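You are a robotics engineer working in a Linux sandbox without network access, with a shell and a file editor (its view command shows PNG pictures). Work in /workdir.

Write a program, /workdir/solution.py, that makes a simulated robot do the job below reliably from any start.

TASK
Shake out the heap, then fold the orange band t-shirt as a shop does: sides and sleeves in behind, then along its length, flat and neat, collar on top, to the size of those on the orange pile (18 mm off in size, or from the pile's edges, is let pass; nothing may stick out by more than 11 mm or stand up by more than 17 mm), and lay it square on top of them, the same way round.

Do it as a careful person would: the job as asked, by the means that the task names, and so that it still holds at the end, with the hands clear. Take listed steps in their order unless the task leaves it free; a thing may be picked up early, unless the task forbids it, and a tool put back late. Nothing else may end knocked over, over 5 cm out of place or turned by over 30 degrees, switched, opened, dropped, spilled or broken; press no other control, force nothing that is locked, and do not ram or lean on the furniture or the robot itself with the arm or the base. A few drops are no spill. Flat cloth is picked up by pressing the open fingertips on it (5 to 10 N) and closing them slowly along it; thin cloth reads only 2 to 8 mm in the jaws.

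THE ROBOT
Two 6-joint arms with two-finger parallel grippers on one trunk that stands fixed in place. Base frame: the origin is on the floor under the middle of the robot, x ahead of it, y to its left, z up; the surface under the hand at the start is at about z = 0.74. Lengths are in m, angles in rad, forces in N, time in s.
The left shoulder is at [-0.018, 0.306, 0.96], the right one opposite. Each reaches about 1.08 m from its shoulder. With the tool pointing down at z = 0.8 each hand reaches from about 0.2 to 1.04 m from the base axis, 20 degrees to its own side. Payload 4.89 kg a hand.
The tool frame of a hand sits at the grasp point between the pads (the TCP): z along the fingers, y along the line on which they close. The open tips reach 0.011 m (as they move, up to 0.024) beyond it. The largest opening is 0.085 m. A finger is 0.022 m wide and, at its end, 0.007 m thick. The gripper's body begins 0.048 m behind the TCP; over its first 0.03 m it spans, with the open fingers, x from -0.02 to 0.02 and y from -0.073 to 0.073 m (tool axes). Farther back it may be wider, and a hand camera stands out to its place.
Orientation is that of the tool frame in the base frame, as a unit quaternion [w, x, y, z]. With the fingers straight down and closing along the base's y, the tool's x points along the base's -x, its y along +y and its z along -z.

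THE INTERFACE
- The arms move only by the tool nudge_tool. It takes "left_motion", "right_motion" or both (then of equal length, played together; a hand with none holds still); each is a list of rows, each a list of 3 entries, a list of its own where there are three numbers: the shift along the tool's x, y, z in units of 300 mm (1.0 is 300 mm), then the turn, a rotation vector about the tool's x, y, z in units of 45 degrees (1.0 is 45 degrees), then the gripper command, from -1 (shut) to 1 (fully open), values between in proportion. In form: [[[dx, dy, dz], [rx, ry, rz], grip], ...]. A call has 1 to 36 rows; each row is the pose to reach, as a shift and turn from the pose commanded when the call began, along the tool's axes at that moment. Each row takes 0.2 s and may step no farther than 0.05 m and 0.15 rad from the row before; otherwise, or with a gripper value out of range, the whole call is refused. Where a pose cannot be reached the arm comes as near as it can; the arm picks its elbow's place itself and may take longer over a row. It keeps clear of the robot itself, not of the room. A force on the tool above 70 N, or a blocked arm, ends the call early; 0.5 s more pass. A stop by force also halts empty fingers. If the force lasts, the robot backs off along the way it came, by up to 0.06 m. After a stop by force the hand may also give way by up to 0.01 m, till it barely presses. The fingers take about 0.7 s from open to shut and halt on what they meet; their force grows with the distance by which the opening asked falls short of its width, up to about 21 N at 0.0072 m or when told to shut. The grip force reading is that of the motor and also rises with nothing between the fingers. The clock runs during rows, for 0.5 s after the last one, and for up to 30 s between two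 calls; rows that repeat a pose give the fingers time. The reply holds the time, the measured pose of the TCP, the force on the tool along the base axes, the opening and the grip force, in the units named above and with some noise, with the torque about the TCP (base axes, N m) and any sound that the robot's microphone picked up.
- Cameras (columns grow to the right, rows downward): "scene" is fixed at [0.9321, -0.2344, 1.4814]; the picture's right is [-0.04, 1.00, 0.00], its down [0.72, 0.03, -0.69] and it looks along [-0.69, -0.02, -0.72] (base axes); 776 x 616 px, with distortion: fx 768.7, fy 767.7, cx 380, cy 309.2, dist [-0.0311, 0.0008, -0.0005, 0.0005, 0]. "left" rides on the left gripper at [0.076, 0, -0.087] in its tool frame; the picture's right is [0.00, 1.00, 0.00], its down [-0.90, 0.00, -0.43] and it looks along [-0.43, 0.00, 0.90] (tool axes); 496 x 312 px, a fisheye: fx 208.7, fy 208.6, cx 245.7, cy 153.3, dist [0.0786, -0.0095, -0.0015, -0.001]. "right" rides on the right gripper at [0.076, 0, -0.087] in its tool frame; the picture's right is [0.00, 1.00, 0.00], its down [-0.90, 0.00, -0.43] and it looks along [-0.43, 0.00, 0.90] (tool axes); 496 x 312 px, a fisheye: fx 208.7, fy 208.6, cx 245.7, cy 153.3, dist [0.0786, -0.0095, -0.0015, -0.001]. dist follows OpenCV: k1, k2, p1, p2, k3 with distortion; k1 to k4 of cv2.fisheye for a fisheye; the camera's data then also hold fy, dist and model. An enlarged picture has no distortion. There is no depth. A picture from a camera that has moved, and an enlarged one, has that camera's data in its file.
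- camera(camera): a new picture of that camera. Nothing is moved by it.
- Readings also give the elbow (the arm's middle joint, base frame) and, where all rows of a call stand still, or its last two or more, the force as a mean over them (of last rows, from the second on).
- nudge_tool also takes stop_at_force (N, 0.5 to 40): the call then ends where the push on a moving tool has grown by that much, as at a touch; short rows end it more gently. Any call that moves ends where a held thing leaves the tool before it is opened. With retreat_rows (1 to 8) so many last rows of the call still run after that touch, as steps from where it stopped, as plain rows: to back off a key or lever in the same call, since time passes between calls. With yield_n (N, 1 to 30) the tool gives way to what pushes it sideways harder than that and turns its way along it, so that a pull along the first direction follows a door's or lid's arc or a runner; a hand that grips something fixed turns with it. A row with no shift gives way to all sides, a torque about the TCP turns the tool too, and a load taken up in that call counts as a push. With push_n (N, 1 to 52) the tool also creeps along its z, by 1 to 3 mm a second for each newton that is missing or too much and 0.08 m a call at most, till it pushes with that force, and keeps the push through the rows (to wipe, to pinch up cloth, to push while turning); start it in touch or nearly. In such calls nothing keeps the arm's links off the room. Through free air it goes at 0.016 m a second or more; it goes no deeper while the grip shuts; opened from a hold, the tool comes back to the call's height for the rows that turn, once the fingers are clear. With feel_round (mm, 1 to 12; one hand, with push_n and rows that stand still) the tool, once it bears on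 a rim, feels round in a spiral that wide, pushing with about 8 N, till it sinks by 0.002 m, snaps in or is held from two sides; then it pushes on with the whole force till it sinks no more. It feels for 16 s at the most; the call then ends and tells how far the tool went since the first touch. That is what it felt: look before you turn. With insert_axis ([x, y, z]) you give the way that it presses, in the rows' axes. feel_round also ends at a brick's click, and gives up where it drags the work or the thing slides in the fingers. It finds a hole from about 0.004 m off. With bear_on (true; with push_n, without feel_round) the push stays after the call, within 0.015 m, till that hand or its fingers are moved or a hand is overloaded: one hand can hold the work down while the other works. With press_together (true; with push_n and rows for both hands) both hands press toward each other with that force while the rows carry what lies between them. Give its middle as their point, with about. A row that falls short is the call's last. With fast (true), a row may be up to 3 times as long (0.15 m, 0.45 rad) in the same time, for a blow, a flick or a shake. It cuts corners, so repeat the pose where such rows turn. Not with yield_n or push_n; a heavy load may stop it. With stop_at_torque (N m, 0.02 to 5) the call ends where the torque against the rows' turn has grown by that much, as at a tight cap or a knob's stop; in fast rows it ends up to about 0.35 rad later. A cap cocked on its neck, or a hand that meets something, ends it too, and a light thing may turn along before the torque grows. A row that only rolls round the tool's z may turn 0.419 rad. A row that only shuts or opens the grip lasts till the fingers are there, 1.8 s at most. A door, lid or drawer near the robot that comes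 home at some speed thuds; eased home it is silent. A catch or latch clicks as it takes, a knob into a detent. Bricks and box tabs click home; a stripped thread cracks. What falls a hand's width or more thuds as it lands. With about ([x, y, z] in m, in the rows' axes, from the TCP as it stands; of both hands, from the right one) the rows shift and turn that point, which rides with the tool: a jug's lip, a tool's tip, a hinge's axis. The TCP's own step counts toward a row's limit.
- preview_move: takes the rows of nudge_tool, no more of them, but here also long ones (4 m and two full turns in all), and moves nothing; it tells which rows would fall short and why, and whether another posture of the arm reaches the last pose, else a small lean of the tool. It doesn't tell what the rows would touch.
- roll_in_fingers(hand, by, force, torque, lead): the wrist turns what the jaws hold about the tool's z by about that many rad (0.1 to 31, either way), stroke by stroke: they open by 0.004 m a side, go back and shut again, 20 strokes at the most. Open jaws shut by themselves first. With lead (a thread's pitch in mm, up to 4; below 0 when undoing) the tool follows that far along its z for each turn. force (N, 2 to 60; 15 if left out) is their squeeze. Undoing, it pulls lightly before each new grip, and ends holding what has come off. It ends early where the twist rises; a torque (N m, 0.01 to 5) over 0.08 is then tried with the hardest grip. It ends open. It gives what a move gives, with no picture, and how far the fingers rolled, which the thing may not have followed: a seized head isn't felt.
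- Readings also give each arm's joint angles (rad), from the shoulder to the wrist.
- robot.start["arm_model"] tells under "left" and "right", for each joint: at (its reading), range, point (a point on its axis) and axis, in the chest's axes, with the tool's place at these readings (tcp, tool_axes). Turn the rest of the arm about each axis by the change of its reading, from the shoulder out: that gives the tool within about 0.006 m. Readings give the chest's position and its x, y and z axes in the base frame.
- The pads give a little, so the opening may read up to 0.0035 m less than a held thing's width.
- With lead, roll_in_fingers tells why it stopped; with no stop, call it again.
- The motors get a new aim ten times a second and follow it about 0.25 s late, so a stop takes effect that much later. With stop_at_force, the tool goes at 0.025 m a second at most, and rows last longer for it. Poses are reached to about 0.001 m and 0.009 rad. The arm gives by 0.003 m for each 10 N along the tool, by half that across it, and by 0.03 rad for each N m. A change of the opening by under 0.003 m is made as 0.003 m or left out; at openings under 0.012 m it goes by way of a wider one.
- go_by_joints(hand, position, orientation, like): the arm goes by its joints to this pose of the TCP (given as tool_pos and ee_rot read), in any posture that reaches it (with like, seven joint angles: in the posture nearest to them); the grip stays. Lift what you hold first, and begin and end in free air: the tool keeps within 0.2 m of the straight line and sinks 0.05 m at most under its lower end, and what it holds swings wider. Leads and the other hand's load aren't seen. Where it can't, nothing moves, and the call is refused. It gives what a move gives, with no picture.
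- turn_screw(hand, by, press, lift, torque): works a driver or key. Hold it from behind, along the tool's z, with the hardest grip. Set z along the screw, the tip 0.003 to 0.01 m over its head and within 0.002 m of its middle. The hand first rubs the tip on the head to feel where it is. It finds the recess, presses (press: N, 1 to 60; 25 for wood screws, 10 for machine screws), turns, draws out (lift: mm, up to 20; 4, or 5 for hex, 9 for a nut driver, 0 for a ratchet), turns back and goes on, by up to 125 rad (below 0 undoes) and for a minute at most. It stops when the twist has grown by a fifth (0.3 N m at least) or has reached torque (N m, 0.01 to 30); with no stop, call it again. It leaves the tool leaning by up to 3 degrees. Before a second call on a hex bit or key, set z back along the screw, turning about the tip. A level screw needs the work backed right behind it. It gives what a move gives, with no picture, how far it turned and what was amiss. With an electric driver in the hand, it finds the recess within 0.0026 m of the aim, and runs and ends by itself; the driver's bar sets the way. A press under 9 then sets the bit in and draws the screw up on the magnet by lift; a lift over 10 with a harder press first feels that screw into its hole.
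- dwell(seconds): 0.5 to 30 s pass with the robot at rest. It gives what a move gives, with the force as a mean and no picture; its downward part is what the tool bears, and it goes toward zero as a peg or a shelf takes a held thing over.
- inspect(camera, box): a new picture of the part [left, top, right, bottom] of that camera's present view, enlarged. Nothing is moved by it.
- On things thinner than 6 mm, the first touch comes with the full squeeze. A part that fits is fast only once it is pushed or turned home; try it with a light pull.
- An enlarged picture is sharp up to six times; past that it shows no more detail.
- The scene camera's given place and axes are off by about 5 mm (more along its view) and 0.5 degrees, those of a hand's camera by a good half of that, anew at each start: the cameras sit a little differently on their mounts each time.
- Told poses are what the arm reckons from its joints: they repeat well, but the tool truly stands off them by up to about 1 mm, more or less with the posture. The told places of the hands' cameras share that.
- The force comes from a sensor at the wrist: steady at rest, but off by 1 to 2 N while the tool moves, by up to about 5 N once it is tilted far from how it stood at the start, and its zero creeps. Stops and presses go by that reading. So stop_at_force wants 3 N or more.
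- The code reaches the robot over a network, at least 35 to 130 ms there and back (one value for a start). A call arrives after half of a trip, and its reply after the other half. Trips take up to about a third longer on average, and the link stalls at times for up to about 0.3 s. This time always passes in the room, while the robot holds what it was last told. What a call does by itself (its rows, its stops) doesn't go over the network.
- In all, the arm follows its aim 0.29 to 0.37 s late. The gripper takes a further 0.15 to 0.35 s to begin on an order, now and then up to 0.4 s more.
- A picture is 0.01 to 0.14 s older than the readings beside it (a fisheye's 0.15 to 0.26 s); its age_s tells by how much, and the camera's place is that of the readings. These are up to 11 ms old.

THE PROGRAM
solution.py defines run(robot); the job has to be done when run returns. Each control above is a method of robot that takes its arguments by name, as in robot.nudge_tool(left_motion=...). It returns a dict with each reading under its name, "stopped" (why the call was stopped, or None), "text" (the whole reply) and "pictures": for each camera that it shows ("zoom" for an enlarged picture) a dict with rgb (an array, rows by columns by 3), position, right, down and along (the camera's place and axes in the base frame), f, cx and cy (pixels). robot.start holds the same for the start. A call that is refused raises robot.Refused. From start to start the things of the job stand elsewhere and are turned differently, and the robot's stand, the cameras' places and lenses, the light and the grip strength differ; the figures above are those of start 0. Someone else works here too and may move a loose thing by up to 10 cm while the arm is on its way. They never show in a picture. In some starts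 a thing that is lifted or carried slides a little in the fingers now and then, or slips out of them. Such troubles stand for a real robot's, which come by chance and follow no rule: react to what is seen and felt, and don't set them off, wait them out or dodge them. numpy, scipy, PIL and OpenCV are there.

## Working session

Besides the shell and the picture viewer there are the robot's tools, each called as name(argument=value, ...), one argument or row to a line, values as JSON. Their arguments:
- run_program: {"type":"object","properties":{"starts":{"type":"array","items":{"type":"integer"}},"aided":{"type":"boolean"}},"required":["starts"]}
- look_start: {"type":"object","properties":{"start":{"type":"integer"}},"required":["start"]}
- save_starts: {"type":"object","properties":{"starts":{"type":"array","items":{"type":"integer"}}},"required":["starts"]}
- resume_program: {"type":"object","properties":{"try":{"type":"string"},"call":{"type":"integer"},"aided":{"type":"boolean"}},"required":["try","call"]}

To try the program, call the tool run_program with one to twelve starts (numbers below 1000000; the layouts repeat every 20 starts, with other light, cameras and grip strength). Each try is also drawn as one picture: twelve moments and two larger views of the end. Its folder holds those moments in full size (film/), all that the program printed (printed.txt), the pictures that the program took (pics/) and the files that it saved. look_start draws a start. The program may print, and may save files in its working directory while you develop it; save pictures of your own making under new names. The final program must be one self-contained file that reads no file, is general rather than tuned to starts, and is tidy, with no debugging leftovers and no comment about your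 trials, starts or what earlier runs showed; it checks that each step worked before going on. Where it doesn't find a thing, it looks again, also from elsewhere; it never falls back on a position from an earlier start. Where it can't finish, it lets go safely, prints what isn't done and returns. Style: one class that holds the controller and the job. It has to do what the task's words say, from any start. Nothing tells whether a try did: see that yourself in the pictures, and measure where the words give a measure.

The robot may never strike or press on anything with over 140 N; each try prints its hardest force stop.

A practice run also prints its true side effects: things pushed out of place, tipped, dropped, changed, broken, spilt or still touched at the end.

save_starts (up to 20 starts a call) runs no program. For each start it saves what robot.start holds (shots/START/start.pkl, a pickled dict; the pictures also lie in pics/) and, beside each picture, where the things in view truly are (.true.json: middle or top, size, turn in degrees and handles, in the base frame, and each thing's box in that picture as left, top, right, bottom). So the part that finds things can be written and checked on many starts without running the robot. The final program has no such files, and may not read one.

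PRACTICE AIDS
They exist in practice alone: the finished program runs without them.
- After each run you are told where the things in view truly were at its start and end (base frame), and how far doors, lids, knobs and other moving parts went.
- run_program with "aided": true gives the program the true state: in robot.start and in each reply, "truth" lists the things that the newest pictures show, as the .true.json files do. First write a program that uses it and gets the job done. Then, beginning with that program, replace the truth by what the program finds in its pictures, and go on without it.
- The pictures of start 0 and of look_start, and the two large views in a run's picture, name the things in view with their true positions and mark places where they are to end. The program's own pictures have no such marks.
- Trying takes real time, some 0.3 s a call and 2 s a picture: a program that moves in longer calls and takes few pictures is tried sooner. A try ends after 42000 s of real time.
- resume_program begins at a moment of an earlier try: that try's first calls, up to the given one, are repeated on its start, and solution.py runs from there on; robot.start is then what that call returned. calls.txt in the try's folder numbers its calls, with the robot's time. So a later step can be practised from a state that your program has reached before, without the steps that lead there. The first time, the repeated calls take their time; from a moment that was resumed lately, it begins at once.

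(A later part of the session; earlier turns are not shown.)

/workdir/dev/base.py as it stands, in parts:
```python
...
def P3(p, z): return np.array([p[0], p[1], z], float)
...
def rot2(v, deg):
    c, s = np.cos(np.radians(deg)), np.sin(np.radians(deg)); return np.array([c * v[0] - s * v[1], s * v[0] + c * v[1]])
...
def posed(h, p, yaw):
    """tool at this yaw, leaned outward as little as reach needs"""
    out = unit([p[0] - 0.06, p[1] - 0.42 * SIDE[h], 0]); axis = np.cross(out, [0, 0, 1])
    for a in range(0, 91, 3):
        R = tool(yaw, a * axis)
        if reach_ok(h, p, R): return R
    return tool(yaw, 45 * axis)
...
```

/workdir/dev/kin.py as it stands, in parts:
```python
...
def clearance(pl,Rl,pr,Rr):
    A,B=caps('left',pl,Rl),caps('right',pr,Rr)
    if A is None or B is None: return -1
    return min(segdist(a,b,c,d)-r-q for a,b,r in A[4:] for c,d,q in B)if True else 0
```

```bash
cd /workdir/dev; cat base.py; cat mk.sh
```

```text
import time, pickle, os, sys, json
import numpy as np, cv2
from scipy.spatial.transform import Rotation as Rot
sys.path.insert(0, '/workdir/dev')
from geo import project, grid, save
from kin import ik, RANGE, SIDE, clearance

HANDS = ('left', 'right')
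DOWN = np.diag([-1.0, 1.0, -1.0])
TABLE = 0.74
X0, X1, Y0, Y1, RES = 0.15, 1.25, -1.0, 0.2, 0.002
GX, GY = np.meshgrid(np.arange(X0, X1, RES), np.arange(Y0, Y1, RES), indexing='ij')
def tool(yaw=0.0, lean=(0, 0, 0)):
    """fingers down, turned by yaw (deg) about base z, then leaned by a base-frame rotation vector (deg)"""
    return Rot.from_rotvec(np.radians(lean)).as_matrix() @ Rot.from_euler('z', yaw, degrees=True).as_matrix() @ DOWN
def unit(v): v = np.asarray(v, float); return v / (np.linalg.norm(v) + 1e-12)
def ang(v): return np.degrees(np.arctan2(v[1], v[0]))
def P3(p, z): return np.array([p[0], p[1], z], float)
def G(width): return float(np.clip(width / 0.0425 - 1, -1, 1))
def disk(r): n = max(1, int(round(r / RES))); return cv2.getStructuringElement(cv2.MORPH_ELLIPSE, (2 * n + 1, 2 * n + 1))
def cell(p): return int(round((p[1] - Y0) / RES)), int(round((p[0] - X0) / RES))
def reach_ok(h, p, R, elbow=0.3):
    r = ik(h, p, R)
    return r is not None and r[0][2] > elbow and np.all(r[0] > RANGE[:, 0] + 0.03) and np.all(r[0] < RANGE[:, 1] - 0.03)
def ext(g):
    """how far the fingertips reach beyond the TCP at this grip command"""
    return 0.024 - 0.057 * (1 - np.sqrt(1 - ((max(g, -1) + 1) * 0.02125 - 0.005) ** 2 / 0.057 ** 2))
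def tcp(xy, height, R, g):
    """TCP that puts the point between the tips over xy with the lowest finger corner at this height"""
    low = ((g + 1) * 0.02125 + 0.007) * abs(R[2, 1]) + 0.011 * abs(R[2, 0])
    return P3(xy, TABLE + height + low) - ext(g) * R[:, 2]
def tilt(toward, deg):
    """base-frame lean (deg) that points the fingers toward this level direction"""
    return deg * np.cross(P3(unit(toward[:2]), 0), [0, 0, 1])
def rot2(v, deg):
    c, s = np.cos(np.radians(deg)), np.sin(np.radians(deg)); return np.array([c * v[0] - s * v[1], s * v[0] + c * v[1]])
def wrap(a): return (a + 180) % 360 - 180
def posed(h, p, yaw):
    """tool at this yaw, leaned outward as little as reach needs"""
    out = unit([p[0] - 0.06, p[1] - 0.42 * SIDE[h], 0]); axis = np.cross(out, [0, 0, 1])
    for a in range(0, 91, 3):
        R = tool(yaw, a * axis)
        if reach_ok(h, p, R): return R
    return tool(yaw, 45 * axis)
def near_yaw(yaw, to): return (yaw - to + 90) % 180 - 90 + to

class Base:
    def __init__(s, robot):
        s.r = robot; s.last = robot.start; s.t0 = time.time()
        s.grip = {h: (-1.0 if robot.start[h + '_finger_force'] > 8 else G(robot.start[h + '_grip_width'])) for h in HANDS}
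        s.cmd = {h: (s.pos(h), s.rot(h)) for h in HANDS}; s.things = []
        s.n = 0; s.f = open('log.txt', 'a'); s.truth = {}
        d = os.getcwd().split('start')[-1]; s.k = int(''.join(c for c in d.split('_')[0] if c.isdigit()) or 0)
        s.mount = (np.array([0.076, 0, -0.087]), np.array([[0, 1, 0], [-0.903, 0, -0.43], [-0.43, 0, 0.903]]))
    def log(s, *a): print(*a, file=s.f, flush=True)
    def pos(s, h): return np.array(s.last[h + '_tool_pos'], float)
    def rot(s, h):
        w, x, y, z = s.last[h + '_ee_rot']; return Rot.from_quat([x, y, z, w]).as_matrix()
    def yaw(s, h):
        q = s.last[h + '_joint angles']; return np.degrees(SIDE[h] * (q[6] - q[0]))
    def width(s, h): return s.last[h + '_grip_width']
    def force(s, h): return np.array(s.last[h + '_wrist_force'])
    def note(s, rep, tag=''):
        if 'left_tool_pos' in rep: s.last = rep
        r = s.last; s.n += 1
        s.log(f"#{s.n} [{time.time()-s.t0:.0f}s] t={r['time']:.1f} {tag}", 'STOP' if rep.get('stopped') else '', ' | '.join(f"{h[0]} {np.round(r[h+'_tool_pos'],3).tolist()} F{r[h+'_wrist_force']} w{r[h+'_grip_width']}" for h in HANDS).replace(', ', ','))
        extra = [l for l in rep['text'].split('\n') if not l.startswith(('left_', 'right_', 'time', 'chest', 'taken')) and 'joints allow' not in l and 'its own' not in l]
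        if any(extra): s.log('    !', str(extra)[:200])
        for t in rep.get('truth', []) or []:
            if 'folded' in t['name'] and 0.765 < t['centre'][2] < 0.78: s.pile_truth = t
            if 'band' in t['name']:
                s.truth = t
                if tag.startswith('pic'): s.log('    T', json.dumps({k: t[k] for k in ('own_corners', 'neck', 'lies_open', 'top_z') if k in t}).replace(', ', ','))
        return rep
    def rows(s, h, poses):
        p0, R0 = s.cmd[h]
        return [[(R0.T @ (np.asarray(p) - p0) / 0.3).tolist(), (Rot.from_matrix(R0.T @ R).as_rotvec() / (np.pi / 4)).tolist(), float(np.clip(g, -1, 1))] for p, R, g in poses]
    def play(s, paths, tag='', **kw):
        n = max(len(p) for p in paths.values())
        paths = {h: list(p) + [p[-1]] * (n - len(p)) for h, p in paths.items()}
        for i in range(0, n, 36):
            rep = s.note(s.r.nudge_tool(**{h + '_motion': s.rows(h, p[i:i + 36]) for h, p in paths.items()}, **kw), f'{tag}({min(36, n - i)})')
            for h, p in paths.items():
                q, R, s.grip[h] = p[i:i + 36][-1]; dp = s.pos(h) - q; dr = Rot.from_matrix(R.T @ s.rot(h)).as_rotvec()
                loaded = np.linalg.norm(s.force(h)) > 3
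                a = 1.0 if rep['stopped'] or kw.get('push_n') or np.linalg.norm(dp) > (0.02 if loaded else 0.005) or np.linalg.norm(dr) > 0.05 else 0.0 if loaded else 0.4
                s.cmd[h] = (q + a * dp, R @ Rot.from_rotvec(a * dr).as_matrix())
            if rep['stopped']: break
        return rep
    def plan(s, ways, step=0.045, turn=0.135, cur=None):
        """ways: {hand: [(p, R or None, g or None, step), ...]} equal length"""
        cur = cur or {h: (*s.cmd[h], s.grip[h]) for h in ways}; out = {h: [] for h in ways}
        for k in range(max(len(w) for w in ways.values())):
            nxt = {}; n = 1
            for h in ways:
                w = tuple(ways[h][k]) if k < len(ways[h]) else (); w = w + (None,) * (4 - len(w))
                nxt[h] = (cur[h][0] if w[0] is None else np.asarray(w[0], float), cur[h][1] if w[1] is None else w[1], cur[h][2] if w[2] is None else w[2])
                n = max(n, np.linalg.norm(nxt[h][0] - cur[h][0]) / (w[3] or step), Rot.from_matrix(cur[h][1].T @ nxt[h][1]).magnitude() / turn)
            n = int(np.ceil(n))
            for h in ways:
                rv = Rot.from_matrix(cur[h][1].T @ nxt[h][1]).as_rotvec()
                for i in range(1, n + 1):
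                    a = i / n
                    out[h].append((cur[h][0] + a * (nxt[h][0] - cur[h][0]), cur[h][1] @ Rot.from_rotvec(a * rv).as_matrix(), cur[h][2] + a * (nxt[h][2] - cur[h][2])))
            cur = nxt
        return out
    def go(s, left=None, right=None, step=0.045, turn=None, tag='go', **kw):
        ways = {h: (w if isinstance(w, list) else [w]) for h, w in (('left', left), ('right', right)) if w is not None}
        fast = step > 0.048 or any(len(w) > 3 and w[3] and w[3] > 0.048 for ws in ways.values() for w in ws)
        if fast: kw['fast'] = True
        return s.play(s.plan(ways, step, turn or (0.35 if fast else 0.135)), tag, **kw)
    def pic(s, cam, box=None):
        rep = s.r.camera(camera=cam) if box is None else s.r.inspect(camera=cam, box=[int(v) for v in box])
        s.note(rep, 'pic ' + cam)
        return rep['pictures'][cam if box is None else 'zoom']
    def zoom(s, h, c, radius):
        """enlarged picture round the point c"""
        R = s.rot(h); ax = s.mount[1] @ R.T; pos = s.pos(h) + R @ s.mount[0]
        cam = dict(position=pos, right=ax[0], down=ax[1], along=ax[2], f=208.7, cx=246, cy=154, dist=[0.08, -0.01, 0, 0], model='fisheye')
        u, v = project(cam, c); half = np.clip(215 * np.arctan(radius / np.linalg.norm(c - pos)), 40, 190)
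        u = np.clip(u, half, 495 - half); v = np.clip(v, 12, 299); hv = min(half, v, 311 - v)
        return s.pic(h, (u - half, v - hv, u + half, v + hv))
    def flat(s, pic, z=TABLE + 0.005):
        U = project(pic, np.stack([GX, GY, np.full_like(GX, z)], -1)).astype(np.float32)
        return cv2.remap(pic['rgb'], U[..., 0], U[..., 1], cv2.INTER_LINEAR)
    def orange(s, im):
        f = cv2.GaussianBlur(im.astype(np.float32), (0, 0), 0.7); r, g, b = f[..., 0], f[..., 1], f[..., 2]
        hue = (g - b) / np.maximum(r - b, 1); sat = (r - b) / np.maximum(r, 1)
        lit = (r > 35) & (sat > 0.3) & (GX > 0.265) & (GY > -0.89) & (GY < 0.08)
        wood = min(np.percentile(hue[lit & (r < 250)], 80), 0.6)
        n, lab, st, _ = cv2.connectedComponentsWithStats(((r > 70) & (sat > 0.25) & (hue > wood - 0.1) & (hue < 0.8)).astype(np.uint8))
        table = np.zeros(lab.shape, np.uint8); cv2.fillConvexPoly(table, cv2.convexHull(cv2.findNonZero((lab == 1 + np.argmax(st[1:, 4])).astype(np.uint8))), 1)
        return ((r > 30) & (sat > 0.35) & (hue < wood - 0.125) & (hue > 0.1) & (table > 0) & (GX > 0.262) & (GY > -0.895) & (GY < 0.083)).astype(np.uint8)
    def blobs(s, m):
        m = cv2.morphologyEx(m, cv2.MORPH_CLOSE, disk(0.004))
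        cs, _ = cv2.findContours(m, cv2.RETR_EXTERNAL, cv2.CHAIN_APPROX_NONE); m = np.zeros_like(m); cv2.drawContours(m, cs, -1, 1, -1)
        m = cv2.morphologyEx(m, cv2.MORPH_OPEN, disk(0.006))
        n, lab, st, _ = cv2.connectedComponentsWithStats(m)
        return [(lab == i).astype(np.uint8) for i in np.argsort(-st[:, 4]) if i and st[i, 4] * RES ** 2 > 0.004]
    def points(s, m): return np.stack([GX[m > 0], GY[m > 0]], -1)
    def dump(s, name, im, m=None, marks=()):
        im = im.copy()
        if m is not None: cv2.drawContours(im, cv2.findContours(m, cv2.RETR_EXTERNAL, cv2.CHAIN_APPROX_NONE)[0], -1, (0, 255, 0), 1)
        for p in marks: cv2.circle(im, cell(p), 5, (0, 0, 255), 2)
        for i, p in enumerate(s.truth.get('own_corners', []) + ([s.truth['neck']] if 'neck' in s.truth else [])): cv2.putText(im, 'HhSsN'[i], tuple(np.add(cell(p), (-5, 5)).tolist()), 0, 0.5, (255, 255, 255), 2)
        save(f'v_{name}.png', im)
#!/bin/bash
cd /workdir; cat dev/base.py "$@" > solution.py; python3 -m py_compile solution.py; date
```

```bash
cd /workdir/dev; cat e4.py; cat mock0.py
```

```text
from scipy.spatial import cKDTree
HALF = np.array([(0.172, 0), (0.175, 0.275), (0.212, 0.256), (0.271, 0.343), (0.15, 0.425), (0.056, 0.47), (0.03, 0.455)])
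SHAPE = np.vstack([HALF, HALF[::-1] * [-1, 1]])
def densify(poly, step=0.004):
    return np.vstack([np.linspace(a, b, max(2, int(np.linalg.norm(b - a) / step)), endpoint=False) for a, b in zip(poly, np.roll(poly, -1, 0))])
NEUTRAL = {'left': -45, 'right': 5}
class Exp(Base):
    pile = None
    def survey(s, name, c=(0.6, -0.24), radius=0.40, z=1.28, pre=None, plane=0.004):
        p = np.array([min(c[0] + 0.06, 0.66), c[1], z]); pre = pre or {}
        paths = {}
        for h, goal in (('right', (p, posed('right', p, 0), 1)), ('left', ((0.45, 0.2, 1.0), tool(-30), 1))):
            head = list(pre.get(h, [])); cur = head[-1] if head else (*s.cmd[h], s.grip[h])
            way = ([(cur[0] + [0, 0, 0.06], None, None, 0.06)] if cur[0][2] < 0.86 else []) + [goal]
            paths[h] = head + s.plan({h: way}, 0.12, 0.35, {h: cur})[h]
        s.play(paths, 'view', fast=True)
        s.last_pic = s.zoom('right', P3(c, TABLE), radius)
        im = s.flat(s.last_pic, TABLE + plane); m = s.orange(im)
        if s.pile is None:
            s.pile = min(s.blobs(m)[:2], key=lambda b: s.points(b)[:, 1].mean())
        if not name.startswith('p'): m[cv2.dilate(s.pile, disk(0.016)) > 0] = 0
        s.im, s.m = im, s.blobs(m)[0]; s.name = name
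        s.dump(name, im, s.m); s.log('    ==', name, 'area', round(s.m.sum() * RES ** 2, 4))
        c = cv2.findContours(s.m, cv2.RETR_EXTERNAL, cv2.CHAIN_APPROX_NONE)[0][0][:, 0]
        s.rim = np.stack([X0 + c[:, 1] * RES, Y0 + c[:, 0] * RES], -1); s.pts = s.points(s.m)
    def tip_at(s, q, r=0.03):
        near = s.pts[np.linalg.norm(s.pts - q, axis=1) < 0.06]
        e = s.rim[np.argmin(np.linalg.norm(s.rim - q, axis=1))]; out = unit(e - near.mean(0))
        c = s.rim[np.linalg.norm(s.rim - e, axis=1) < r]; e = c[np.argmax(c @ out)]
        return e, unit(e - s.pts[np.linalg.norm(s.pts - e, axis=1) < 0.05].mean(0))
    def pinch(s, grabs, bite=0.035, thick=0.004, anchor=1, lean=4, w=None):
        """grabs {hand: (edge point, outward, yaw)} -> closing rows (not played), grip points"""
        w = w or bite + 0.016; g0 = G(w); ways = {}; Rs = {}
        for h, (e, n, yaw) in grabs.items():
            q = e + (w / 2 - bite) * n
            Rs[h] = R = Rot.from_rotvec(np.radians(tilt(-n, lean))).as_matrix() @ posed(h, P3(q, 0.78), yaw)
            ways[h] = [(tcp(q, 0.075, R, g0), R, g0), (tcp(q, 0.025, R, g0), R, g0, 0.06), (tcp(q, thick - 0.002, R, g0), R, g0, 0.02)]
        s.dump(s.name, s.im, s.m, [g[0] for g in grabs.values()])
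        s.go(**ways, step=0.11, tag='down')
        rows, at = {}, {}
        for h, (e, n, yaw) in grabs.items():
            R = Rs[h]; F = s.force(h)[2]; z = thick - 0.002 + np.clip((F - 7) / 3300, -0.003, 0.01) - (0.001 if F < 2 else 0)
            q0 = e + (w / 2 - bite) * n; rows[h] = []; N = 4
            for i in range(N + 3):
                f = np.clip(i / N, 0, 1); fg = np.clip((i + 1) / N, 0, 1); q = q0 - anchor * f * (w / 2 - 0.004) * n
                rows[h].append((tcp(q, z + 0.0007 * f + 0.0003 * max(0, i - N), R, g0 + f * (-1 - g0)), R, g0 + fg * (-1 - g0)))
            at[h] = q
        s.slack = (1 - anchor) * (w / 2 - 0.004)
        return rows, at
    def then(s, rows, ways, step, turn=0.35):
        more = s.plan(ways, step, turn, {h: rows[h][-1] for h in ways}); return {h: rows[h] + more[h] for h in rows}
    def opening(s, hands, w=0.045, wipe=None, height=None):
        out = {}
        for h in hands:
            p, R = s.cmd[h]; q = p + ext(-1) * R[:, 2]; z = q[2] - TABLE - 0.007 * abs(R[2, 1]) - 0.011 * abs(R[2, 0]); rows = []
            for i in range(4):
                g = -1 + (G(w) + 1) * np.clip((i - 0.5) / 2, 0, 1); rows.append((tcp(q[:2], z + 0.0005 * (i + 1), R, g), R, G(w)))
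            if wipe is not None:
                for f in (0.33, 0.66, 1): rows.append((tcp(q[:2] + f * wipe[h], z + 0.002, R, G(w)), R, G(w)))
            rows.append((rows[-1][0] + [0, 0, 0.03], R, G(w))); out[h] = rows
        return out
    def held(s, hands): return all(s.width(h) > 0.002 for h in hands)
    def one(s, e, n, top, end):
        h = 'right'; yaw = near_yaw(ang(n) - 90, 5)
        rows, at = s.pinch({h: (e, n, yaw)}, thick=0.008); R = posed(h, top, yaw)
        way = [(rows[h][-1][0] + [0, 0, 0.03], None, -1, 0.04), (P3(0.5 * (e + top[:2]), 1.1), tool(yaw)), (top, R)]
        way += [(top + [0, 0.05, -0.04], R, -1, 0.14), (top + [0, -0.05, 0.0], R, -1, 0.14)] * 2 + [(top, R)]
        s.play(s.then(rows, {h: way}, 0.11), 'lift', fast=True)
        if s.held([h]):
            mid = 0.35 * top + 0.65 * P3(end, 0.79); mid[2] = 0.93
            s.go(right=[(mid, posed(h, mid, yaw)), (P3(end, 0.785), posed(h, P3(end, 0.785), yaw), -1, 0.07)], step=0.09, tag='lay')
        return s.opening([h])
    def two(s, A, B, kind):
        (a, na), (b, nb) = A, B
        goal = {'far': 90, 'near': 90, 'swap': 180}[kind]; th0 = goal + wrap(ang(a - b) - goal); turn = goal - th0
        ya, yb = near_yaw(ang(na) - 90, NEUTRAL['left'] - 20 - turn / 2), near_yaw(ang(nb) - 90, NEUTRAL['right'] + 20 - turn / 2)
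        rows, at = s.pinch({'left': (a, na, ya), 'right': (b, nb, yb)}, bite=0.03, thick=0.005)
        a, b = at['left'], at['right']; d = np.linalg.norm(a - b); c0 = (a + b) / 2
        def pose(c, z, dist, f=1.0, lean=0):
            c = (1 - f) * c0 + f * np.asarray(c); u = rot2([dist / 2, 0], th0 + f * turn); out = {}
            for h, q, yaw in (('left', c + u, ya), ('right', c - u, yb)):
                R = tool(yaw + f * turn, tilt([1, 0], lean)) if lean else posed(h, P3(q, z + 0.02), yaw + f * turn)
                out[h] = (P3(q, z) - 0.024 * R[:, 2], R, -1)
            return out
        ways = lambda ws: {h: [w[h] for w in ws] for h in HANDS}
        top = {'far': (0.42, -0.23), 'near': (0.72, -0.2), 'swap': (0.54, -0.28)}[kind]
        s.play(s.then(rows, ways([pose(top, 0.78, d, 0), pose(top, 0.98, d, 0.35), pose(top, 1.12, d, 0.7), pose(top, 1.23, d)]), 0.1), 'lift2', fast=True)
        if s.held(HANDS):
            s.go(**ways([pose(top, 1.23, d + 0.2)]), step=0.01, stop_at_force=3, tag='stretch')
            d2 = np.linalg.norm(np.subtract(*[s.pos(h) + 0.024 * s.rot(h)[:, 2] for h in HANDS])); s.log('    dist', round(d, 3), round(d2, 3)); d = d2 - 0.004
        if kind == 'far':
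            ws = [pose((0.5, -0.23), 1.21, d), pose((0.4, -0.23), 1.23, d), pose((0.32, -0.23), 1.18, d), pose((0.55, -0.23), 0.95, d), pose((0.79, -0.23), 0.755, d)]
        elif kind == 'near':
            ws = [pose((0.8, -0.2), 1.24, d), pose((0.87, -0.2), 1.21, d), pose((0.62, -0.2), 0.98, d), pose((0.45, -0.2), 0.82, d, lean=12), pose((0.37, -0.2), 0.753, d, lean=20)]
        else: ws = [pose((0.54, -0.2), 0.95, d), pose((0.54, -0.06), 0.755, d)]
        s.go(**ways(ws), step=0.07, tag='lay2')
        return s.opening(HANDS, wipe={h: np.array([-0.03, 0]) for h in HANDS} if kind == 'near' else None)
    def feasible(s, a, b):
        pa, pb = P3(a, 0.77), P3(b, 0.77); Ra, Rb = posed('left', pa, -45), posed('right', pb, 5)
        return Ra[2, 2] < -0.95 and Rb[2, 2] < -0.95 and clearance(pa, Ra, pb, Rb) > 0.03 and abs(wrap(ang(a - b) - 95)) < 112
    def hem_grabs(s, a, b):
        (a, na), (b, nb) = s.tip_at(a, 0.02), s.tip_at(b, 0.02); u = unit(a - b); n = rot2(u, 90)
        if n @ (a - s.pts.mean(0)) < 0: n = -n
        out = []
        for e, o, t in ((a, na, -u), (b, nb, u)):
            if o @ unit(n - t) > 0.85:
                c = s.rim[(np.abs((s.rim - e) @ t - 0.018) < 0.006) & (np.linalg.norm(s.rim - e, axis=1) < 0.05)]
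                out.append((c[np.argmax(c @ n)] - 0.005 * t if len(c) else e, n))
            else: out.append((e, o))
        return out
    def unfold(s):
        pre = None; last = None
        for it in range(8):
            if it == 0: s.survey('0', (0.5, -0.45), 0.4, 1.2)
            else: s.survey(str(it), pre=pre)
            K = np.array(s.truth['own_corners'])[:, :2]
            if last == 'near' and s.truth['lies_open'] > 0.8 and K[1, 1] > K[0, 1]: return True
            ex = [np.linalg.norm(s.rim - k, axis=1).min() < 0.014 and np.sort(np.linalg.norm(K - k, axis=1))[1] > 0.045 for k in K]
            s.log('    exposed', [int(e) for e in ex]); last = None
            if it and ex[0] and ex[1] and np.linalg.norm(K[0] - K[1]) > 0.15:
                A, B = s.hem_grabs(K[1], K[0])
                if s.feasible(A[0], B[0]): pre = s.two(A, B, 'near'); last = 'near'; continue
                if s.feasible(B[0], A[0]): pre = s.two(B, A, 'swap'); continue
            for i, j in ((2, 3), (0, 3), (1, 2), (0, 2), (1, 3)):
                if it and ex[i] and ex[j] and np.linalg.norm(K[i] - K[j]) > 0.18 and (i, j) != getattr(s, 'prev', None):
                    A, B = s.tip_at(K[i]), s.tip_at(K[j])
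                    if A[0][1] < B[0][1]: A, B = B, A
                    if not s.feasible(A[0], B[0]): A, B = B, A
                    if s.feasible(A[0], B[0]): pre = s.two(A, B, 'far'); last = 'far'; s.prev = (i, j); break
            if last: continue
            c = [i for i in (2, 3, 0, 1) if ex[i] and (it == 0 or np.linalg.norm(K[i] - [0.76, -0.55]) > 0.12)]
            e, n = s.tip_at(K[c[0]] if c else s.rim[np.argmax(np.linalg.norm(s.rim - [0.76, -0.55], axis=1))])
            pre = s.one(e, n, np.array([0.55, -0.02, 1.37]), np.array([0.76, -0.55])); s.prev = None
        return False
    def fit(s):
        K = np.array(s.truth['own_corners'])[:, :2]; o = (K[0] + K[1]) / 2; th = ang(np.array(s.truth['neck'][:2]) - o); T = densify(SHAPE); tree = cKDTree(s.rim)
        for _ in range(25):
            v = rot2([1, 0], th); u = rot2(v, 90); W = o + T[:, :1] * u + T[:, 1:] * v
            dd, i = tree.query(W); wt = 1 / (1 + (dd / 0.006) ** 2); c = np.average(W, 0, wt); r = s.rim[i] - W; a = W - c
            dth = np.degrees(np.sum(wt * (a[:, 0] * r[:, 1] - a[:, 1] * r[:, 0])) / np.sum(wt * (a ** 2).sum(1)))
            o = c + rot2(o - c, dth) + np.average(r, 0, wt); th += dth
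        s.o, s.v, s.u = o, rot2([1, 0], th), rot2([0, 1], th); s.log('    fit', np.round(o, 3), round(th, 1), np.round(np.percentile(dd, [50, 90, 100]), 4))
    def W(s, a, b): return s.o + a * s.u + b * s.v
    def L(s, P): return np.stack([(P - s.o) @ s.u, (P - s.o) @ s.v], -1)
    def peek(s, hands):
        for h in hands: s.pic(h, (196, 150, 296, 250))
    def arc(s, rows, at, yaws, n, line, extra, peak, end_h, end_lean, N):
        """turn the held points over the fold line {p.n = line}; n points from the fold to the held edge"""
        for h in rows:
            r = at[h] @ n - line; r2 = r - s.slack + extra[h]
            for f in np.linspace(0, 1, N + 1)[1:]:
                t = np.pi * f; rr = r + (r2 - r) * f; q = at[h] + (rr * np.cos(t) - r) * n
                R = Rot.from_rotvec(np.radians(tilt(n, end_lean * min(1, 1.5 * f)))).as_matrix() @ posed(h, P3(q, 0.78 + peak * rr * np.sin(t)), yaws[h])
                rows[h].append((tcp(q, 0.004 + (end_h[h] - 0.004) * f + peak * rr * np.sin(t), R, -1), R, -1))
        return rows
    def side(s, sg, name):
        c = s.cfg; n = sg * s.u; loc = s.L(s.rim); loc[:, 0] *= sg
        band = loc[(np.abs(loc[:, 1] - 0.022) < 0.008) & (loc[:, 0] > 0)]; hem = s.W(sg * band[:, 0].max(), 0.018)
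        e, out = s.tip_at(s.W(sg * 0.271, 0.343), 0.025)
        yaws = {'left': near_yaw(ang(n) - 90, 0), 'right': near_yaw(ang(n) - 90, 180)}
        if yaws['right'] > 130: yaws['right'] -= 180
        rows, at = s.pinch({'left': (hem, n, yaws['left']), 'right': (e, n, yaws['right'])}, bite=c['bite'], anchor=c['anchor'], lean=c['lean'])
        s.play(rows, 'close'); s.peek(HANDS)
        rows = s.arc({h: [] for h in HANDS}, at, yaws, n, s.o @ n + 0.1075, {h: c['extra'] for h in HANDS}, 0.8, {'left': 0.012, 'right': 0.016}, c['end_lean'], 11)
        s.play(rows, 'side', fast=True); s.peek(HANDS)
        s.survey(name, (0.58, -0.2), 0.3, 1.25, pre=s.opening(HANDS, 0.035, wipe={h: -0.04 * n for h in HANDS} if c['wipe'] else None), plane=0.008)
        loc = s.L(s.rim); s.log('    edge', [round(float((sg * loc[np.abs(loc[:, 1] - b) < 0.01, 0]).max()), 3) for b in (0.02, 0.1, 0.2, 0.3, 0.4)])
    def length(s):
        c = s.cfg; loc = s.L(s.rim); n = -s.v; grabs = {}; yaws = {'left': near_yaw(ang(n) - 90, -90), 'right': near_yaw(ang(n) - 90, 90)}
        low = loc[np.abs(loc[:, 1] - 0.03) < 0.01, 0]
        for h, a in (('left', low.max() - 0.018), ('right', low.min() + 0.018)):
            grabs[h] = (s.W(a, loc[np.abs(loc[:, 0] - a) < 0.008, 1].min()), n, yaws[h])
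        top = loc[:, 1].max(); hem = np.mean([s.L(g[0])[1] for g in grabs.values()])
        rows, at = s.pinch(grabs, bite=c['bite'] + 0.005, thick=0.008, anchor=c['anchor'], lean=c['lean'] * 1.5)
        s.play(rows, 'close'); s.peek(HANDS)
        rows = s.arc({h: [] for h in HANDS}, at, yaws, n, s.W(0, (top + hem) / 2) @ n, {h: -0.012 for h in HANDS}, 0.75, {h: 0.022 for h in HANDS}, c['end_lean'] * 0.4, 14)
        s.play(rows, 'length', fast=True); s.peek(HANDS)
        s.survey('L', (0.68, -0.2), 0.2, 1.15, pre=s.opening(HANDS, 0.035, wipe={h: -0.03 * n for h in HANDS} if c['wipe'] else None), plane=0.014)
        s.oblique((0.7, -0.2, 0.75))
    def oblique(s, c):
        h = 'right'; p = np.array(c) + [-0.17, 0.06, 0.17]; s.go(right=(p, tool(0, tilt([1, -0.3], 42))), step=0.12); s.zoom(h, np.array(c), 0.2)
    def transfer(s):
        c = s.cfg; loc = s.L(s.rim); h = 'right'; n = s.v
        mid = (np.percentile(loc[:, 0], 3) + np.percentile(loc[:, 0], 97)) / 2; far = loc[np.abs(loc[:, 0] - mid) < 0.01, 1].max(); near = loc[np.abs(loc[:, 0] - mid) < 0.05, 1].min()
        yaw = near_yaw(ang(n) - 90, 90); bite = c['tbite']
        rows, at = s.pinch({h: (s.W(mid, far), n, yaw)}, bite=bite, thick=c['tthick'], anchor=c['anchor'], lean=c['tlean'])
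        s.play(rows, 'close'); s.peek([h]); r = s.L(at[h])[1] - near - s.slack
        t = s.pile_truth; pv = rot2([1, 0], t['yaw'] + 90); fold = np.array(t['centre'][:2]) - 0.122 * pv; yaw2 = yaw - 180 + ang(pv) - ang(n)
        way = [(tcp(at[h] - r * (1 - np.cos(a)) * n, 0.01 + r * np.sin(a), posed(h, P3(at[h], 1.0), yaw), -1), tool(yaw)) for a in (0.3, 0.7, 1.1, 1.45)]
        way += [(tcp(at[h] - r * n, r + 0.09, tool(yaw), -1), tool(yaw))]
        way += [(tcp(fold + (at[h] - r * n - fold) * (1 - f), r + 0.09, tool(0), -1), tool(yaw + f * (yaw2 - yaw))) for f in (0.33, 0.66, 1.0)]
        s.go(right=way, left=[((0.45, -0.1, 0.95), tool(-90, tilt([0, -1], 50)))], step=0.06, turn=0.3, tag='carry'); s.zoom('left', P3(fold, 0.92), 0.22)
        way = []
        for f in (0.0, 0.25, 0.5, 0.75, 1.0):
            R = tool(yaw2, tilt(-pv, c['place_lean'] * f)); way.append((tcp(fold + (r - 0.004) * (f + 0.12 * np.sin(np.pi * f)) * pv - 0.01 * (1 - f) * pv, 0.041 + 0.012 + (r - 0.005) * (1 - f), R, -1), R))
        s.go(right=way, step=0.03, tag='place'); s.zoom('left', P3(t['centre'], 0.8), 0.2)
        s.survey('p', t['centre'][:2], 0.2, 1.15, pre=s.opening([h], 0.04, wipe={h: 0.05 * pv}), plane=0.055)
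        s.oblique(np.array(t['centre']) + [0, 0, 0.02])
    def run(s):
        k = s.k % 100
        s.cfg = dict(bite=(0.025, 0.034)[k % 2], anchor=(1, 1, 0)[k % 3], lean=(4, 7)[k // 2 % 2], extra=-0.006, end_lean=(0, 30)[k // 6 % 2], wipe=k % 4 != 3,
                     tbite=(0.04, 0.055)[k // 3 % 2], tthick=0.006, tlean=(8, 14)[k % 2], place_lean=(45, 20)[k // 2 % 2])
        s.log('cfg', s.cfg)
        if not s.unfold(): return
        s.survey('F', (0.58, -0.2), 0.32, 1.25); s.fit()
        s.side(-1, 'R'); s.side(1, 'Lf'); s.length(); s.transfer()

def run(robot):
    Exp(robot).run()
import sys, os, pickle, numpy as np, cv2, importlib.util
from scipy.spatial.transform import Rotation as Rot
sys.path.insert(0,'/workdir/dev')
from geo import *; from kin import *
class Refused(Exception): pass
HALF=np.array([(0.172,0),(0.175,0.275),(0.212,0.256),(0.271,0.343),(0.15,0.425),(0.056,0.47),(0.03,0.455)]); SH=np.vstack([HALF,HALF[::-1]*[-1,1]])
def flat(o,th,fl=1,poly=SH):
    v=np.array([np.cos(np.radians(th)),np.sin(np.radians(th))]); u=fl*np.array([-v[1],v[0]]); W=lambda p:list(np.array(o)+p[0]*u+p[1]*v)
    return [W(p) for p in poly],[W(p)+[0.74] for p in ((-.172,0),(.172,0),(.271,.343),(-.271,.343))],W((0,.455))+[.74]
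STATES=[([(0.41,-0.26),(0.49,-0.43),(0.62,-0.39),(0.56,-0.24)],[[.5,-.3,.7],[.52,-.33,.7],[.49,-.43,.7],[.5,-.35,.7]],[.5,-.3,.7]),
 ([(0.76,-0.55),(0.55,-0.2),(0.6,-0.06),(0.75,-0.2)],[[.6,-.3,.7],[.65,-.2,.7],[.76,-.55,.7],[.6,-.06,.7]],[.5,-.3,.7]),
 flat((0.45,-0.23),0,-1),flat((0.54,-0.05),-90,1),flat((0.345,-0.2),2),flat((0.345,-0.2),2),
 flat((0.345,-0.2),2,1,np.stack([np.maximum(SH[:,0],-.107),SH[:,1]],1)),flat((0.345,-0.2),2,1,np.stack([np.clip(SH[:,0],-.107,.107),SH[:,1]],1)),
 flat((0.345,-0.2),2,1,np.stack([np.clip(SH[:,0],-.107,.107),np.maximum(SH[:,1],.228)],1))]
class Mock:
    Refused=Refused
    def __init__(s,i):
        s.start=pickle.load(open(f'/workdir/shots/{i}/start.pkl','rb')); s.i=i; s.t=0; s.st={}; s.shape=0
        for h in SIDE:
            w,x,y,z=s.start[h+'_ee_rot']; s.st[h]=[np.array(s.start[h+'_tool_pos']),Rot.from_quat([x,y,z,w]).as_matrix(),1.0]
    def rep(s,text=''):
        r=dict(time=s.t,stopped=None,text=text,pictures={})
        for h,(p,R,g) in s.st.items():
            x,y,z,w=Rot.from_matrix(R).as_quat(); q=ik(h,p,R); q=list(q[0]) if q else [0]*6
            r.update({h+'_tool_pos':list(p),h+'_ee_rot':[w,x,y,z],h+'_wrist_force':[0,0,0],h+'_grip_width':round(max(0.005,(g+1)*0.0425),4),h+'_finger_force':0,h+'_joint angles':q[:2]+[0]+q[2:]})
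        return r
    def nudge_tool(s,left_motion=None,right_motion=None,fast=False,**kw):
        txt=''; tr={}
        for h,m in (('left',left_motion),('right',right_motion)):
            if m is None: continue
            assert 1<=len(m)<=36; p0,R0,_=s.st[h]; pp,RR=p0,R0
            for i,(d,r,g) in enumerate(m):
                p=p0+R0@np.array(d)*0.3; R=R0@Rot.from_rotvec(np.array(r)*np.pi/4).as_matrix(); k=3 if fast else 1
                assert np.linalg.norm(p-pp)<=0.05*k and Rot.from_matrix(RR.T@R).magnitude()<=0.15*k and -1<=g<=1,(h,i)
                q=ik(h,p,R)
                if q is None or np.any(q[0]<RANGE[:,0]) or np.any(q[0]>RANGE[:,1]): txt+=f'{h} row {i} out of reach {np.round(p,2)} {None if q is None else np.round(q[0],2)}\n'
                pp,RR=p,R
            if kw.get('stop_at_force'): p=p0+0.1*(p-p0)
            s.st[h]=[p,R,g]; n=len(m); tr[h]=[(p0+R0@np.array(d)*0.3,R0@Rot.from_rotvec(np.array(r)*np.pi/4).as_matrix()) for d,r,g in m]
        if len(tr)==2: assert len(tr['left'])==len(tr['right'])
        cl=[clearance(*(tr['left'][i] if 'left' in tr else s.st['left'][:2]),*(tr['right'][i] if 'right' in tr else s.st['right'][:2])) for i in range(n)]
        if min(cl)<0.03 and not kw.get('stop_at_force'): txt+=f'reach: clearance {min(cl):.3f} row {np.argmin(cl)}'
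        s.t+=n*0.2+0.6
        return s.rep(txt.strip())
    def tex(s):
        im=np.full((550,600,3),(210,165,105),np.uint8); c=lambda P:np.array([[(y+1)/0.002,(x-0.15)/0.002] for x,y in P],np.int32)
        cv2.fillPoly(im,[c([(0.33,-0.75),(0.57,-0.75),(0.57,-0.54),(0.33,-0.54)])],(190,90,45))
        cv2.fillPoly(im,[c(STATES[min(s.shape,len(STATES)-1)][0])],(190,90,45)); return im
    def inspect(s,camera,box):
        assert 0<=box[0]<box[2]<=496 and 0<=box[1]<box[3]<=312,box
        p,R,_=s.st[camera]; ax=np.array([[0,1,0],[-0.903,0,-0.43],[-0.43,0,0.903]])@R.T; pos=p+R@[0.076,0,-0.087]
        u,v=(box[0]+box[2])/2-246,(box[1]+box[3])/2-154; r=np.hypot(u,v)+1e-9; t=r/212
        al=np.array([np.sin(t)*u/r,np.sin(t)*v/r,np.cos(t)])@ax; ri=np.cross(ax[1],al); ri/=np.linalg.norm(ri); dn=np.cross(al,ri)
        f=248/np.tan(max(box[2]-box[0],box[3]-box[1])/2/210); U,V=np.meshgrid(np.arange(496.)-248,np.arange(496.)-248)
        D=U[...,None]/f*ri+V[...,None]/f*dn+al; P=pos+D*((0.745-pos[2])/D[...,2])[...,None]
        rgb=cv2.remap(s.tex(),((P[...,1]+1)/0.002).astype('f4'),((P[...,0]-0.15)/0.002).astype('f4'),1)
        st=STATES[min(s.shape,len(STATES)-1)]
        if camera=='right' and p[2]>1.1: s.shape+=1
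        r=s.rep(); r['truth']=[dict(name='band',own_corners=st[1],neck=st[2],lies_open=0.9),dict(name='folded',centre=[0.45,-0.645,0.771],yaw=-90+(s.i-10)*2)]; r['pictures']['zoom']=dict(rgb=rgb,position=pos,right=ri,down=dn,along=al,f=f,cx=248,cy=248); return r
    def camera(s,camera):
        r=s.rep(); r['pictures'][camera]=s.start['pictures'][camera]; return r
for k in map(int,sys.argv[1:]):
    d=f'/tmp/mock/m_start{k}'; os.system(f'rm -rf {d}; mkdir -p {d}'); os.chdir(d)
    sp=importlib.util.spec_from_file_location('sol','/workdir/solution.py'); m=importlib.util.module_from_spec(sp); sp.loader.exec_module(m)
    r=Mock(k%20); m.run(r); L=open('log.txt').readlines(); print(k,'t',round(r.t,1),[' '.join(L[i-1].split()[:4])+l[5:130] for i,l in enumerate(L) if 'reach' in l])
```

```bash
cd /workdir/dev; cat geo.py kin.py sheet.py
```

```text
import numpy as np, cv2, json, pickle
def project(pic, P):
    P=np.asarray(P,float); d=P-np.asarray(pic['position'])
    x=d@np.asarray(pic['right']); y=d@np.asarray(pic['down']); z=d@np.asarray(pic['along'])
    k=pic.get('dist'); model=pic.get('model')
    if model=='fisheye':
        r=np.hypot(x,y)+1e-12; t=np.arctan2(r,z); t2=t*t
        s=t*(1+t2*(k[0]+t2*(k[1]+t2*(k[2]+t2*k[3]))))/r
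        u,v=x*s,y*s; ok=t<1.3
    else:
        ok=z>0.02; z=np.where(ok,z,1); u,v=x/z,y/z
        if k is not None:
            r2=u*u+v*v; g=1+r2*(k[0]+r2*(k[1]+r2*k[4])); ok=ok&(r2<1.5)
            u,v=u*g+2*k[2]*u*v+k[3]*(r2+2*u*u), v*g+k[2]*(r2+2*v*v)+2*k[3]*u*v
    U=np.stack([pic['cx']+pic['f']*u,pic['cy']+pic.get('fy',pic['f'])*v],-1)
    return np.where(ok[...,None],U,-1e4)
def ortho(pic,z=0.742,x0=0.15,x1=1.25,y0=-1.0,y1=0.2,res=0.002):
    X,Y=np.meshgrid(np.arange(x0,x1,res),np.arange(y0,y1,res),indexing='ij')
    U=project(pic,np.stack([X,Y,np.full_like(X,z)],-1)).astype(np.float32)
    return cv2.remap(pic['rgb'],U[...,0],U[...,1],cv2.INTER_LINEAR)
def grid(im,x0=0.15,y0=-1.0,res=0.002,step=0.1):
    im=im.copy(); h,w=im.shape[:2]
    for x in np.arange(np.ceil(x0/step)*step,x0+h*res,step):
        r=int(round((x-x0)/res)); cv2.line(im,(0,r),(8,r),(0,255,0),1); cv2.putText(im,f'{x:.1f}',(10,r+4),0,0.35,(0,255,0))
        for y in np.arange(np.ceil(y0/step)*step,y0+w*res,step):
            c=int(round((y-y0)/res)); cv2.drawMarker(im,(c,r),(0,160,255),cv2.MARKER_CROSS,4,1)
    for y in np.arange(np.ceil(y0/step)*step,y0+w*res,step):
        c=int(round((y-y0)/res)); cv2.putText(im,f'{y:.1f}',(c-12,12),0,0.35,(0,255,0))
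    return im
def load(path):
    p=json.load(open(path[:-4]+'.json')); p['rgb']=cv2.imread(path)[:,:,::-1].copy(); return p
def save(path,rgb): cv2.imwrite(path,np.ascontiguousarray(rgb[:,:,::-1]))
import numpy as np
from scipy.spatial.transform import Rotation as Rot
SIDE={'left':1,'right':-1}
RANGE=np.array([[-2.967,2.967],[-1.658,1.955],[0.035,2.862],[-1.152,4.765],[-2.967,2.967],[-3.054,3.054]])
def ik(h,p,R):
    """joint angles (6) and link points; None when out of reach"""
    s=SIDE[h]; base=np.array([0.06,0.42*s,0.96]); z=R[:,2]; w=np.asarray(p)-0.242*z-base
    r=np.hypot(w[0],w[1])
    if r<0.14: return None
    az=np.arctan2(w[1],w[0])+s*np.arcsin(0.134/r)
    d=np.array([np.cos(az),np.sin(az),0]); n=np.array([-d[1],d[0],0])
    a=np.cross(z,n); 
    if np.linalg.norm(a)<1e-6: return None
    a/=np.linalg.norm(a)
    v=w-0.1*a; u,hh=v@d,v[2]; L=np.hypot(u,hh)
    c=(L*L-0.425**2-0.392**2)/(2*0.425*0.392)
    if abs(c)>1: return None
    q3=np.arccos(c); q2=np.arctan2(u,hh)-np.arctan2(0.392*np.sin(q3),0.425+0.392*np.cos(q3))
    q4=(q2+q3+np.pi/2-np.arctan2(a@d,a[2]))
    q4=(q4+1.3)%(2*np.pi)-1.3
    q5=np.arccos(np.clip(-s*(z@n),-1,1))
    q6=-s*np.arctan2(R[:,1]@a,-R[:,0]@a)
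    el=base+0.425*(np.sin(q2)*d+np.cos(q2)*np.array([0,0,1]))
    pts=dict(base=base,sh=base-s*0.138*n,el1=el-s*0.138*n,el2=el-s*0.007*n,w1=base+u*d+[0,0,hh]-s*0.007*n,w2=base+v,w3=base+w,tcp=np.asarray(p))
    return np.array([-s*az,q2,q3,q4,q5,q6]),pts
def segdist(a,b,c,d):
    t=np.linspace(0,1,9)[:,None]; P=a+t*(b-a); e=d-c
    u=np.clip((P-c)@e/(e@e+1e-12),0,1)[:,None]
    return np.linalg.norm(P-(c+u*e),axis=1).min()
def caps(h,p,R):
    r=ik(h,p,R)
    if r is None: return None
    k=r[1]; z=R[:,2]; p=np.asarray(p)
    return [(k['base']-[0,0,0.16],k['base'],0.065),(k['base'],k['sh'],0.062),(k['sh'],k['el1'],0.058),(k['el1'],k['el2'],0.06),(k['el2'],k['w1'],0.045),(k['w1'],k['w2'],0.045),(k['w2'],k['w3'],0.045),(k['w3']-0.03*z,p-0.07*z,0.048),
            (p-0.07*z-0.04*R[:,1],p-0.07*z+0.04*R[:,1],0.025),(p-0.1*z,p-0.1*z+0.08*R[:,0],0.022)]
def clearance(pl,Rl,pr,Rr):
    A,B=caps('left',pl,Rl),caps('right',pr,Rr)
    if A is None or B is None: return -1
    return min(segdist(a,b,c,d)-r-q for a,b,r in A[4:] for c,d,q in B)if True else 0
import sys,glob,cv2,numpy as np
# sheet.py run starts(comma) names(comma) [scale] [crop x0,x1,y0,y1]
run,starts,names=sys.argv[1],sys.argv[2].split(','),sys.argv[3].split(',')
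sc=float(sys.argv[4]) if len(sys.argv)>4 else 0.6
x0,x1,y0,y1=map(float,sys.argv[5].split(',')) if len(sys.argv)>5 else (0.25,1.0,-0.75,0.15)
cols=[]
for s in starts:
    col=[]
    for n in names:
        f=glob.glob(f'/workdir/runs/{run}*start{s}*/v_{n}.png'); im=cv2.imread(f[0]) if f else np.zeros((550,600,3),np.uint8)
        k=im.shape[0]/1.1; im=cv2.resize(im[int((x0-.15)*k):int((x1-.15)*k),int((y0+1)*k):int((y1+1)*k)],(int((y1-y0)*500*sc),int((x1-x0)*500*sc)),interpolation=cv2.INTER_AREA)
        cv2.putText(im,f'{s}:{n}',(3,13),0,0.45,(0,255,255),1); col.append(im)
    cols.append(np.hstack(col))
if len(names)<=2 and len(cols)>3:
    n=4 if len(names)==1 else 2; cols+=[cols[0]*0]*(-len(cols)%n); cols=[np.hstack(cols[i:i+n]) for i in range(0,len(cols),n)]
cv2.imwrite('/workdir/dev/o.png',np.vstack(cols))
```

```bash
cd /workdir/dev; cat > t1.py <<'E'
import sys; sys.path.insert(0,'/workdir/dev')
exec(open('/workdir/dev/base.py').read())
for goal in (150,160,170,180):
  for top in ((0.54,-0.28),(0.6,-0.28),(0.54,-0.2),(0.6,-0.2),(0.6,-0.1),(0.55,-0.1)):
    out=[]
    for z in (0.78,1.0,1.15,1.23):
        u=rot2([0.155,0],goal); a=P3(np.array(top)+u,z); b=P3(np.array(top)-u,z)
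        Ra,Rb=posed('left',a,-20),posed('right',b,70)
        out.append((round(clearance(a,Ra,b,Rb),3),round(float(np.degrees(np.arccos(-Ra[2,2]))))))
    print(goal,top,out)
for goal in (30,20,10,0):
  for top in ((0.6,-0.2),(0.6,-0.1),(0.55,-0.1)):
    out=[]
    for z in (0.78,1.0,1.15,1.23):
        u=rot2([0.155,0],goal); a=P3(np.array(top)+u,z); b=P3(np.array(top)-u,z)
        Ra,Rb=posed('left',a,-110),posed('right',b,-20)
        out.append((round(clearance(a,Ra,b,Rb),3),round(float(np.degrees(np.arccos(-Ra[2,2]))))))
    print(goal,top,out)
E
python3 t1.py | sed 's/np.float64//g'
```

```text
150 (0.54, -0.28) [((0.129), 0), ((0.129), 0), ((0.124), 0), ((0.1), 0)]
150 (0.6, -0.28) [((0.129), 0), ((0.129), 0), ((0.125), 0), ((0.096), 3)]
150 (0.54, -0.2) [((0.137), 0), ((0.137), 0), ((0.137), 0), ((0.137), 0)]
150 (0.6, -0.2) [((0.137), 0), ((0.137), 0), ((0.137), 0), ((0.135), 0)]
150 (0.6, -0.1) [((0.148), 0), ((0.148), 0), ((0.148), 0), ((0.148), 0)]
150 (0.55, -0.1) [((0.149), 0), ((0.149), 0), ((0.149), 0), ((0.149), 0)]
160 (0.54, -0.28) [((0.115), 0), ((0.104), 0), ((0.093), 0), ((0.064), 0)]
160 (0.6, -0.28) [((0.123), 0), ((0.102), 0), ((0.094), 0), ((0.058), 6)]
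160 (0.54, -0.2) [((0.128), 0), ((0.128), 0), ((0.128), 0), ((0.107), 0)]
160 (0.6, -0.2) [((0.128), 0), ((0.127), 0), ((0.125), 0), ((0.092), 0)]
160 (0.6, -0.1) [((0.137), 0), ((0.137), 0), ((0.137), 0), ((0.111), 0)]
160 (0.55, -0.1) [((0.138), 0), ((0.138), 0), ((0.138), 0), ((0.135), 0)]
170 (0.54, -0.28) [((0.101), 0), ((0.08), 0), ((0.067), 0), ((0.034), 3)]
170 (0.6, -0.28) [((0.11), 0), ((0.076), 0), ((0.067), 0), ((0.023), 9)]
170 (0.54, -0.2) [((0.122), 0), ((0.101), 0), ((0.099), 0), ((0.069), 0)]
170 (0.6, -0.2) [((0.122), 0), ((0.097), 0), ((0.092), 0), ((0.057), 0)]
170 (0.6, -0.1) [((0.128), 0), ((0.126), 0), ((0.118), 0), ((0.085), 0)]
170 (0.55, -0.1) [((0.129), 0), ((0.129), 0), ((0.128), 0), ((0.091), 0)]
180 (0.54, -0.28) [((0.088), 0), ((0.041), 0), ((0.037), 0), ((0.015), 9)]
180 (0.6, -0.28) [((0.076), 0), ((0.038), 0), ((0.046), 3), ((-0.005), 12)]
180 (0.54, -0.2) [((0.11), 0), ((0.077), 0), ((0.075), 0), ((0.036), 0)]
180 (0.6, -0.2) [((0.1), 0), ((0.072), 0), ((0.061), 0), ((0.024), 0)]
180 (0.6, -0.1) [((0.122), 0), ((0.096), 0), ((0.084), 0), ((0.072), 0)]
180 (0.55, -0.1) [((0.122), 0), ((0.1), 0), ((0.096), 0), ((0.054), 0)]
30 (0.6, -0.2) [((0.181), 0), ((0.181), 0), ((0.184), 15), ((0.189), 24)]
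30 (0.6, -0.1) [((0.17), 0), ((0.17), 0), ((0.169), 3), ((0.167), 15)]
30 (0.55, -0.1) [((0.173), 0), ((0.173), 0), ((0.173), 0), ((0.171), 6)]
20 (0.6, -0.2) [((0.166), 0), ((0.161), 6), ((0.16), 21), ((0.164), 30)]
20 (0.6, -0.1) [((0.156), 0), ((0.156), 0), ((0.146), 9), ((0.142), 18)]
20 (0.55, -0.1) [((0.159), 0), ((0.159), 0), ((0.159), 0), ((0.148), 12)]
10 (0.6, -0.2) [((0.152), 0), ((0.137), 12), ((0.132), 24), ((0.133), 33)]
10 (0.6, -0.1) [((0.144), 0), ((0.144), 0), ((0.123), 12), ((0.115), 21)]
10 (0.55, -0.1) [((0.146), 0), ((0.146), 0), ((0.135), 6), ((0.124), 15)]
0 (0.6, -0.2) [((0.127), 6), ((0.112), 15), ((0.102), 27), ((0.1), 36)]
0 (0.6, -0.1) [((0.134), 0), ((0.125), 3), ((0.099), 15), ((0.087), 24)]
0 (0.55, -0.1) [((0.135), 0), ((0.135), 0), ((0.114), 9), ((0.099), 18)]
```

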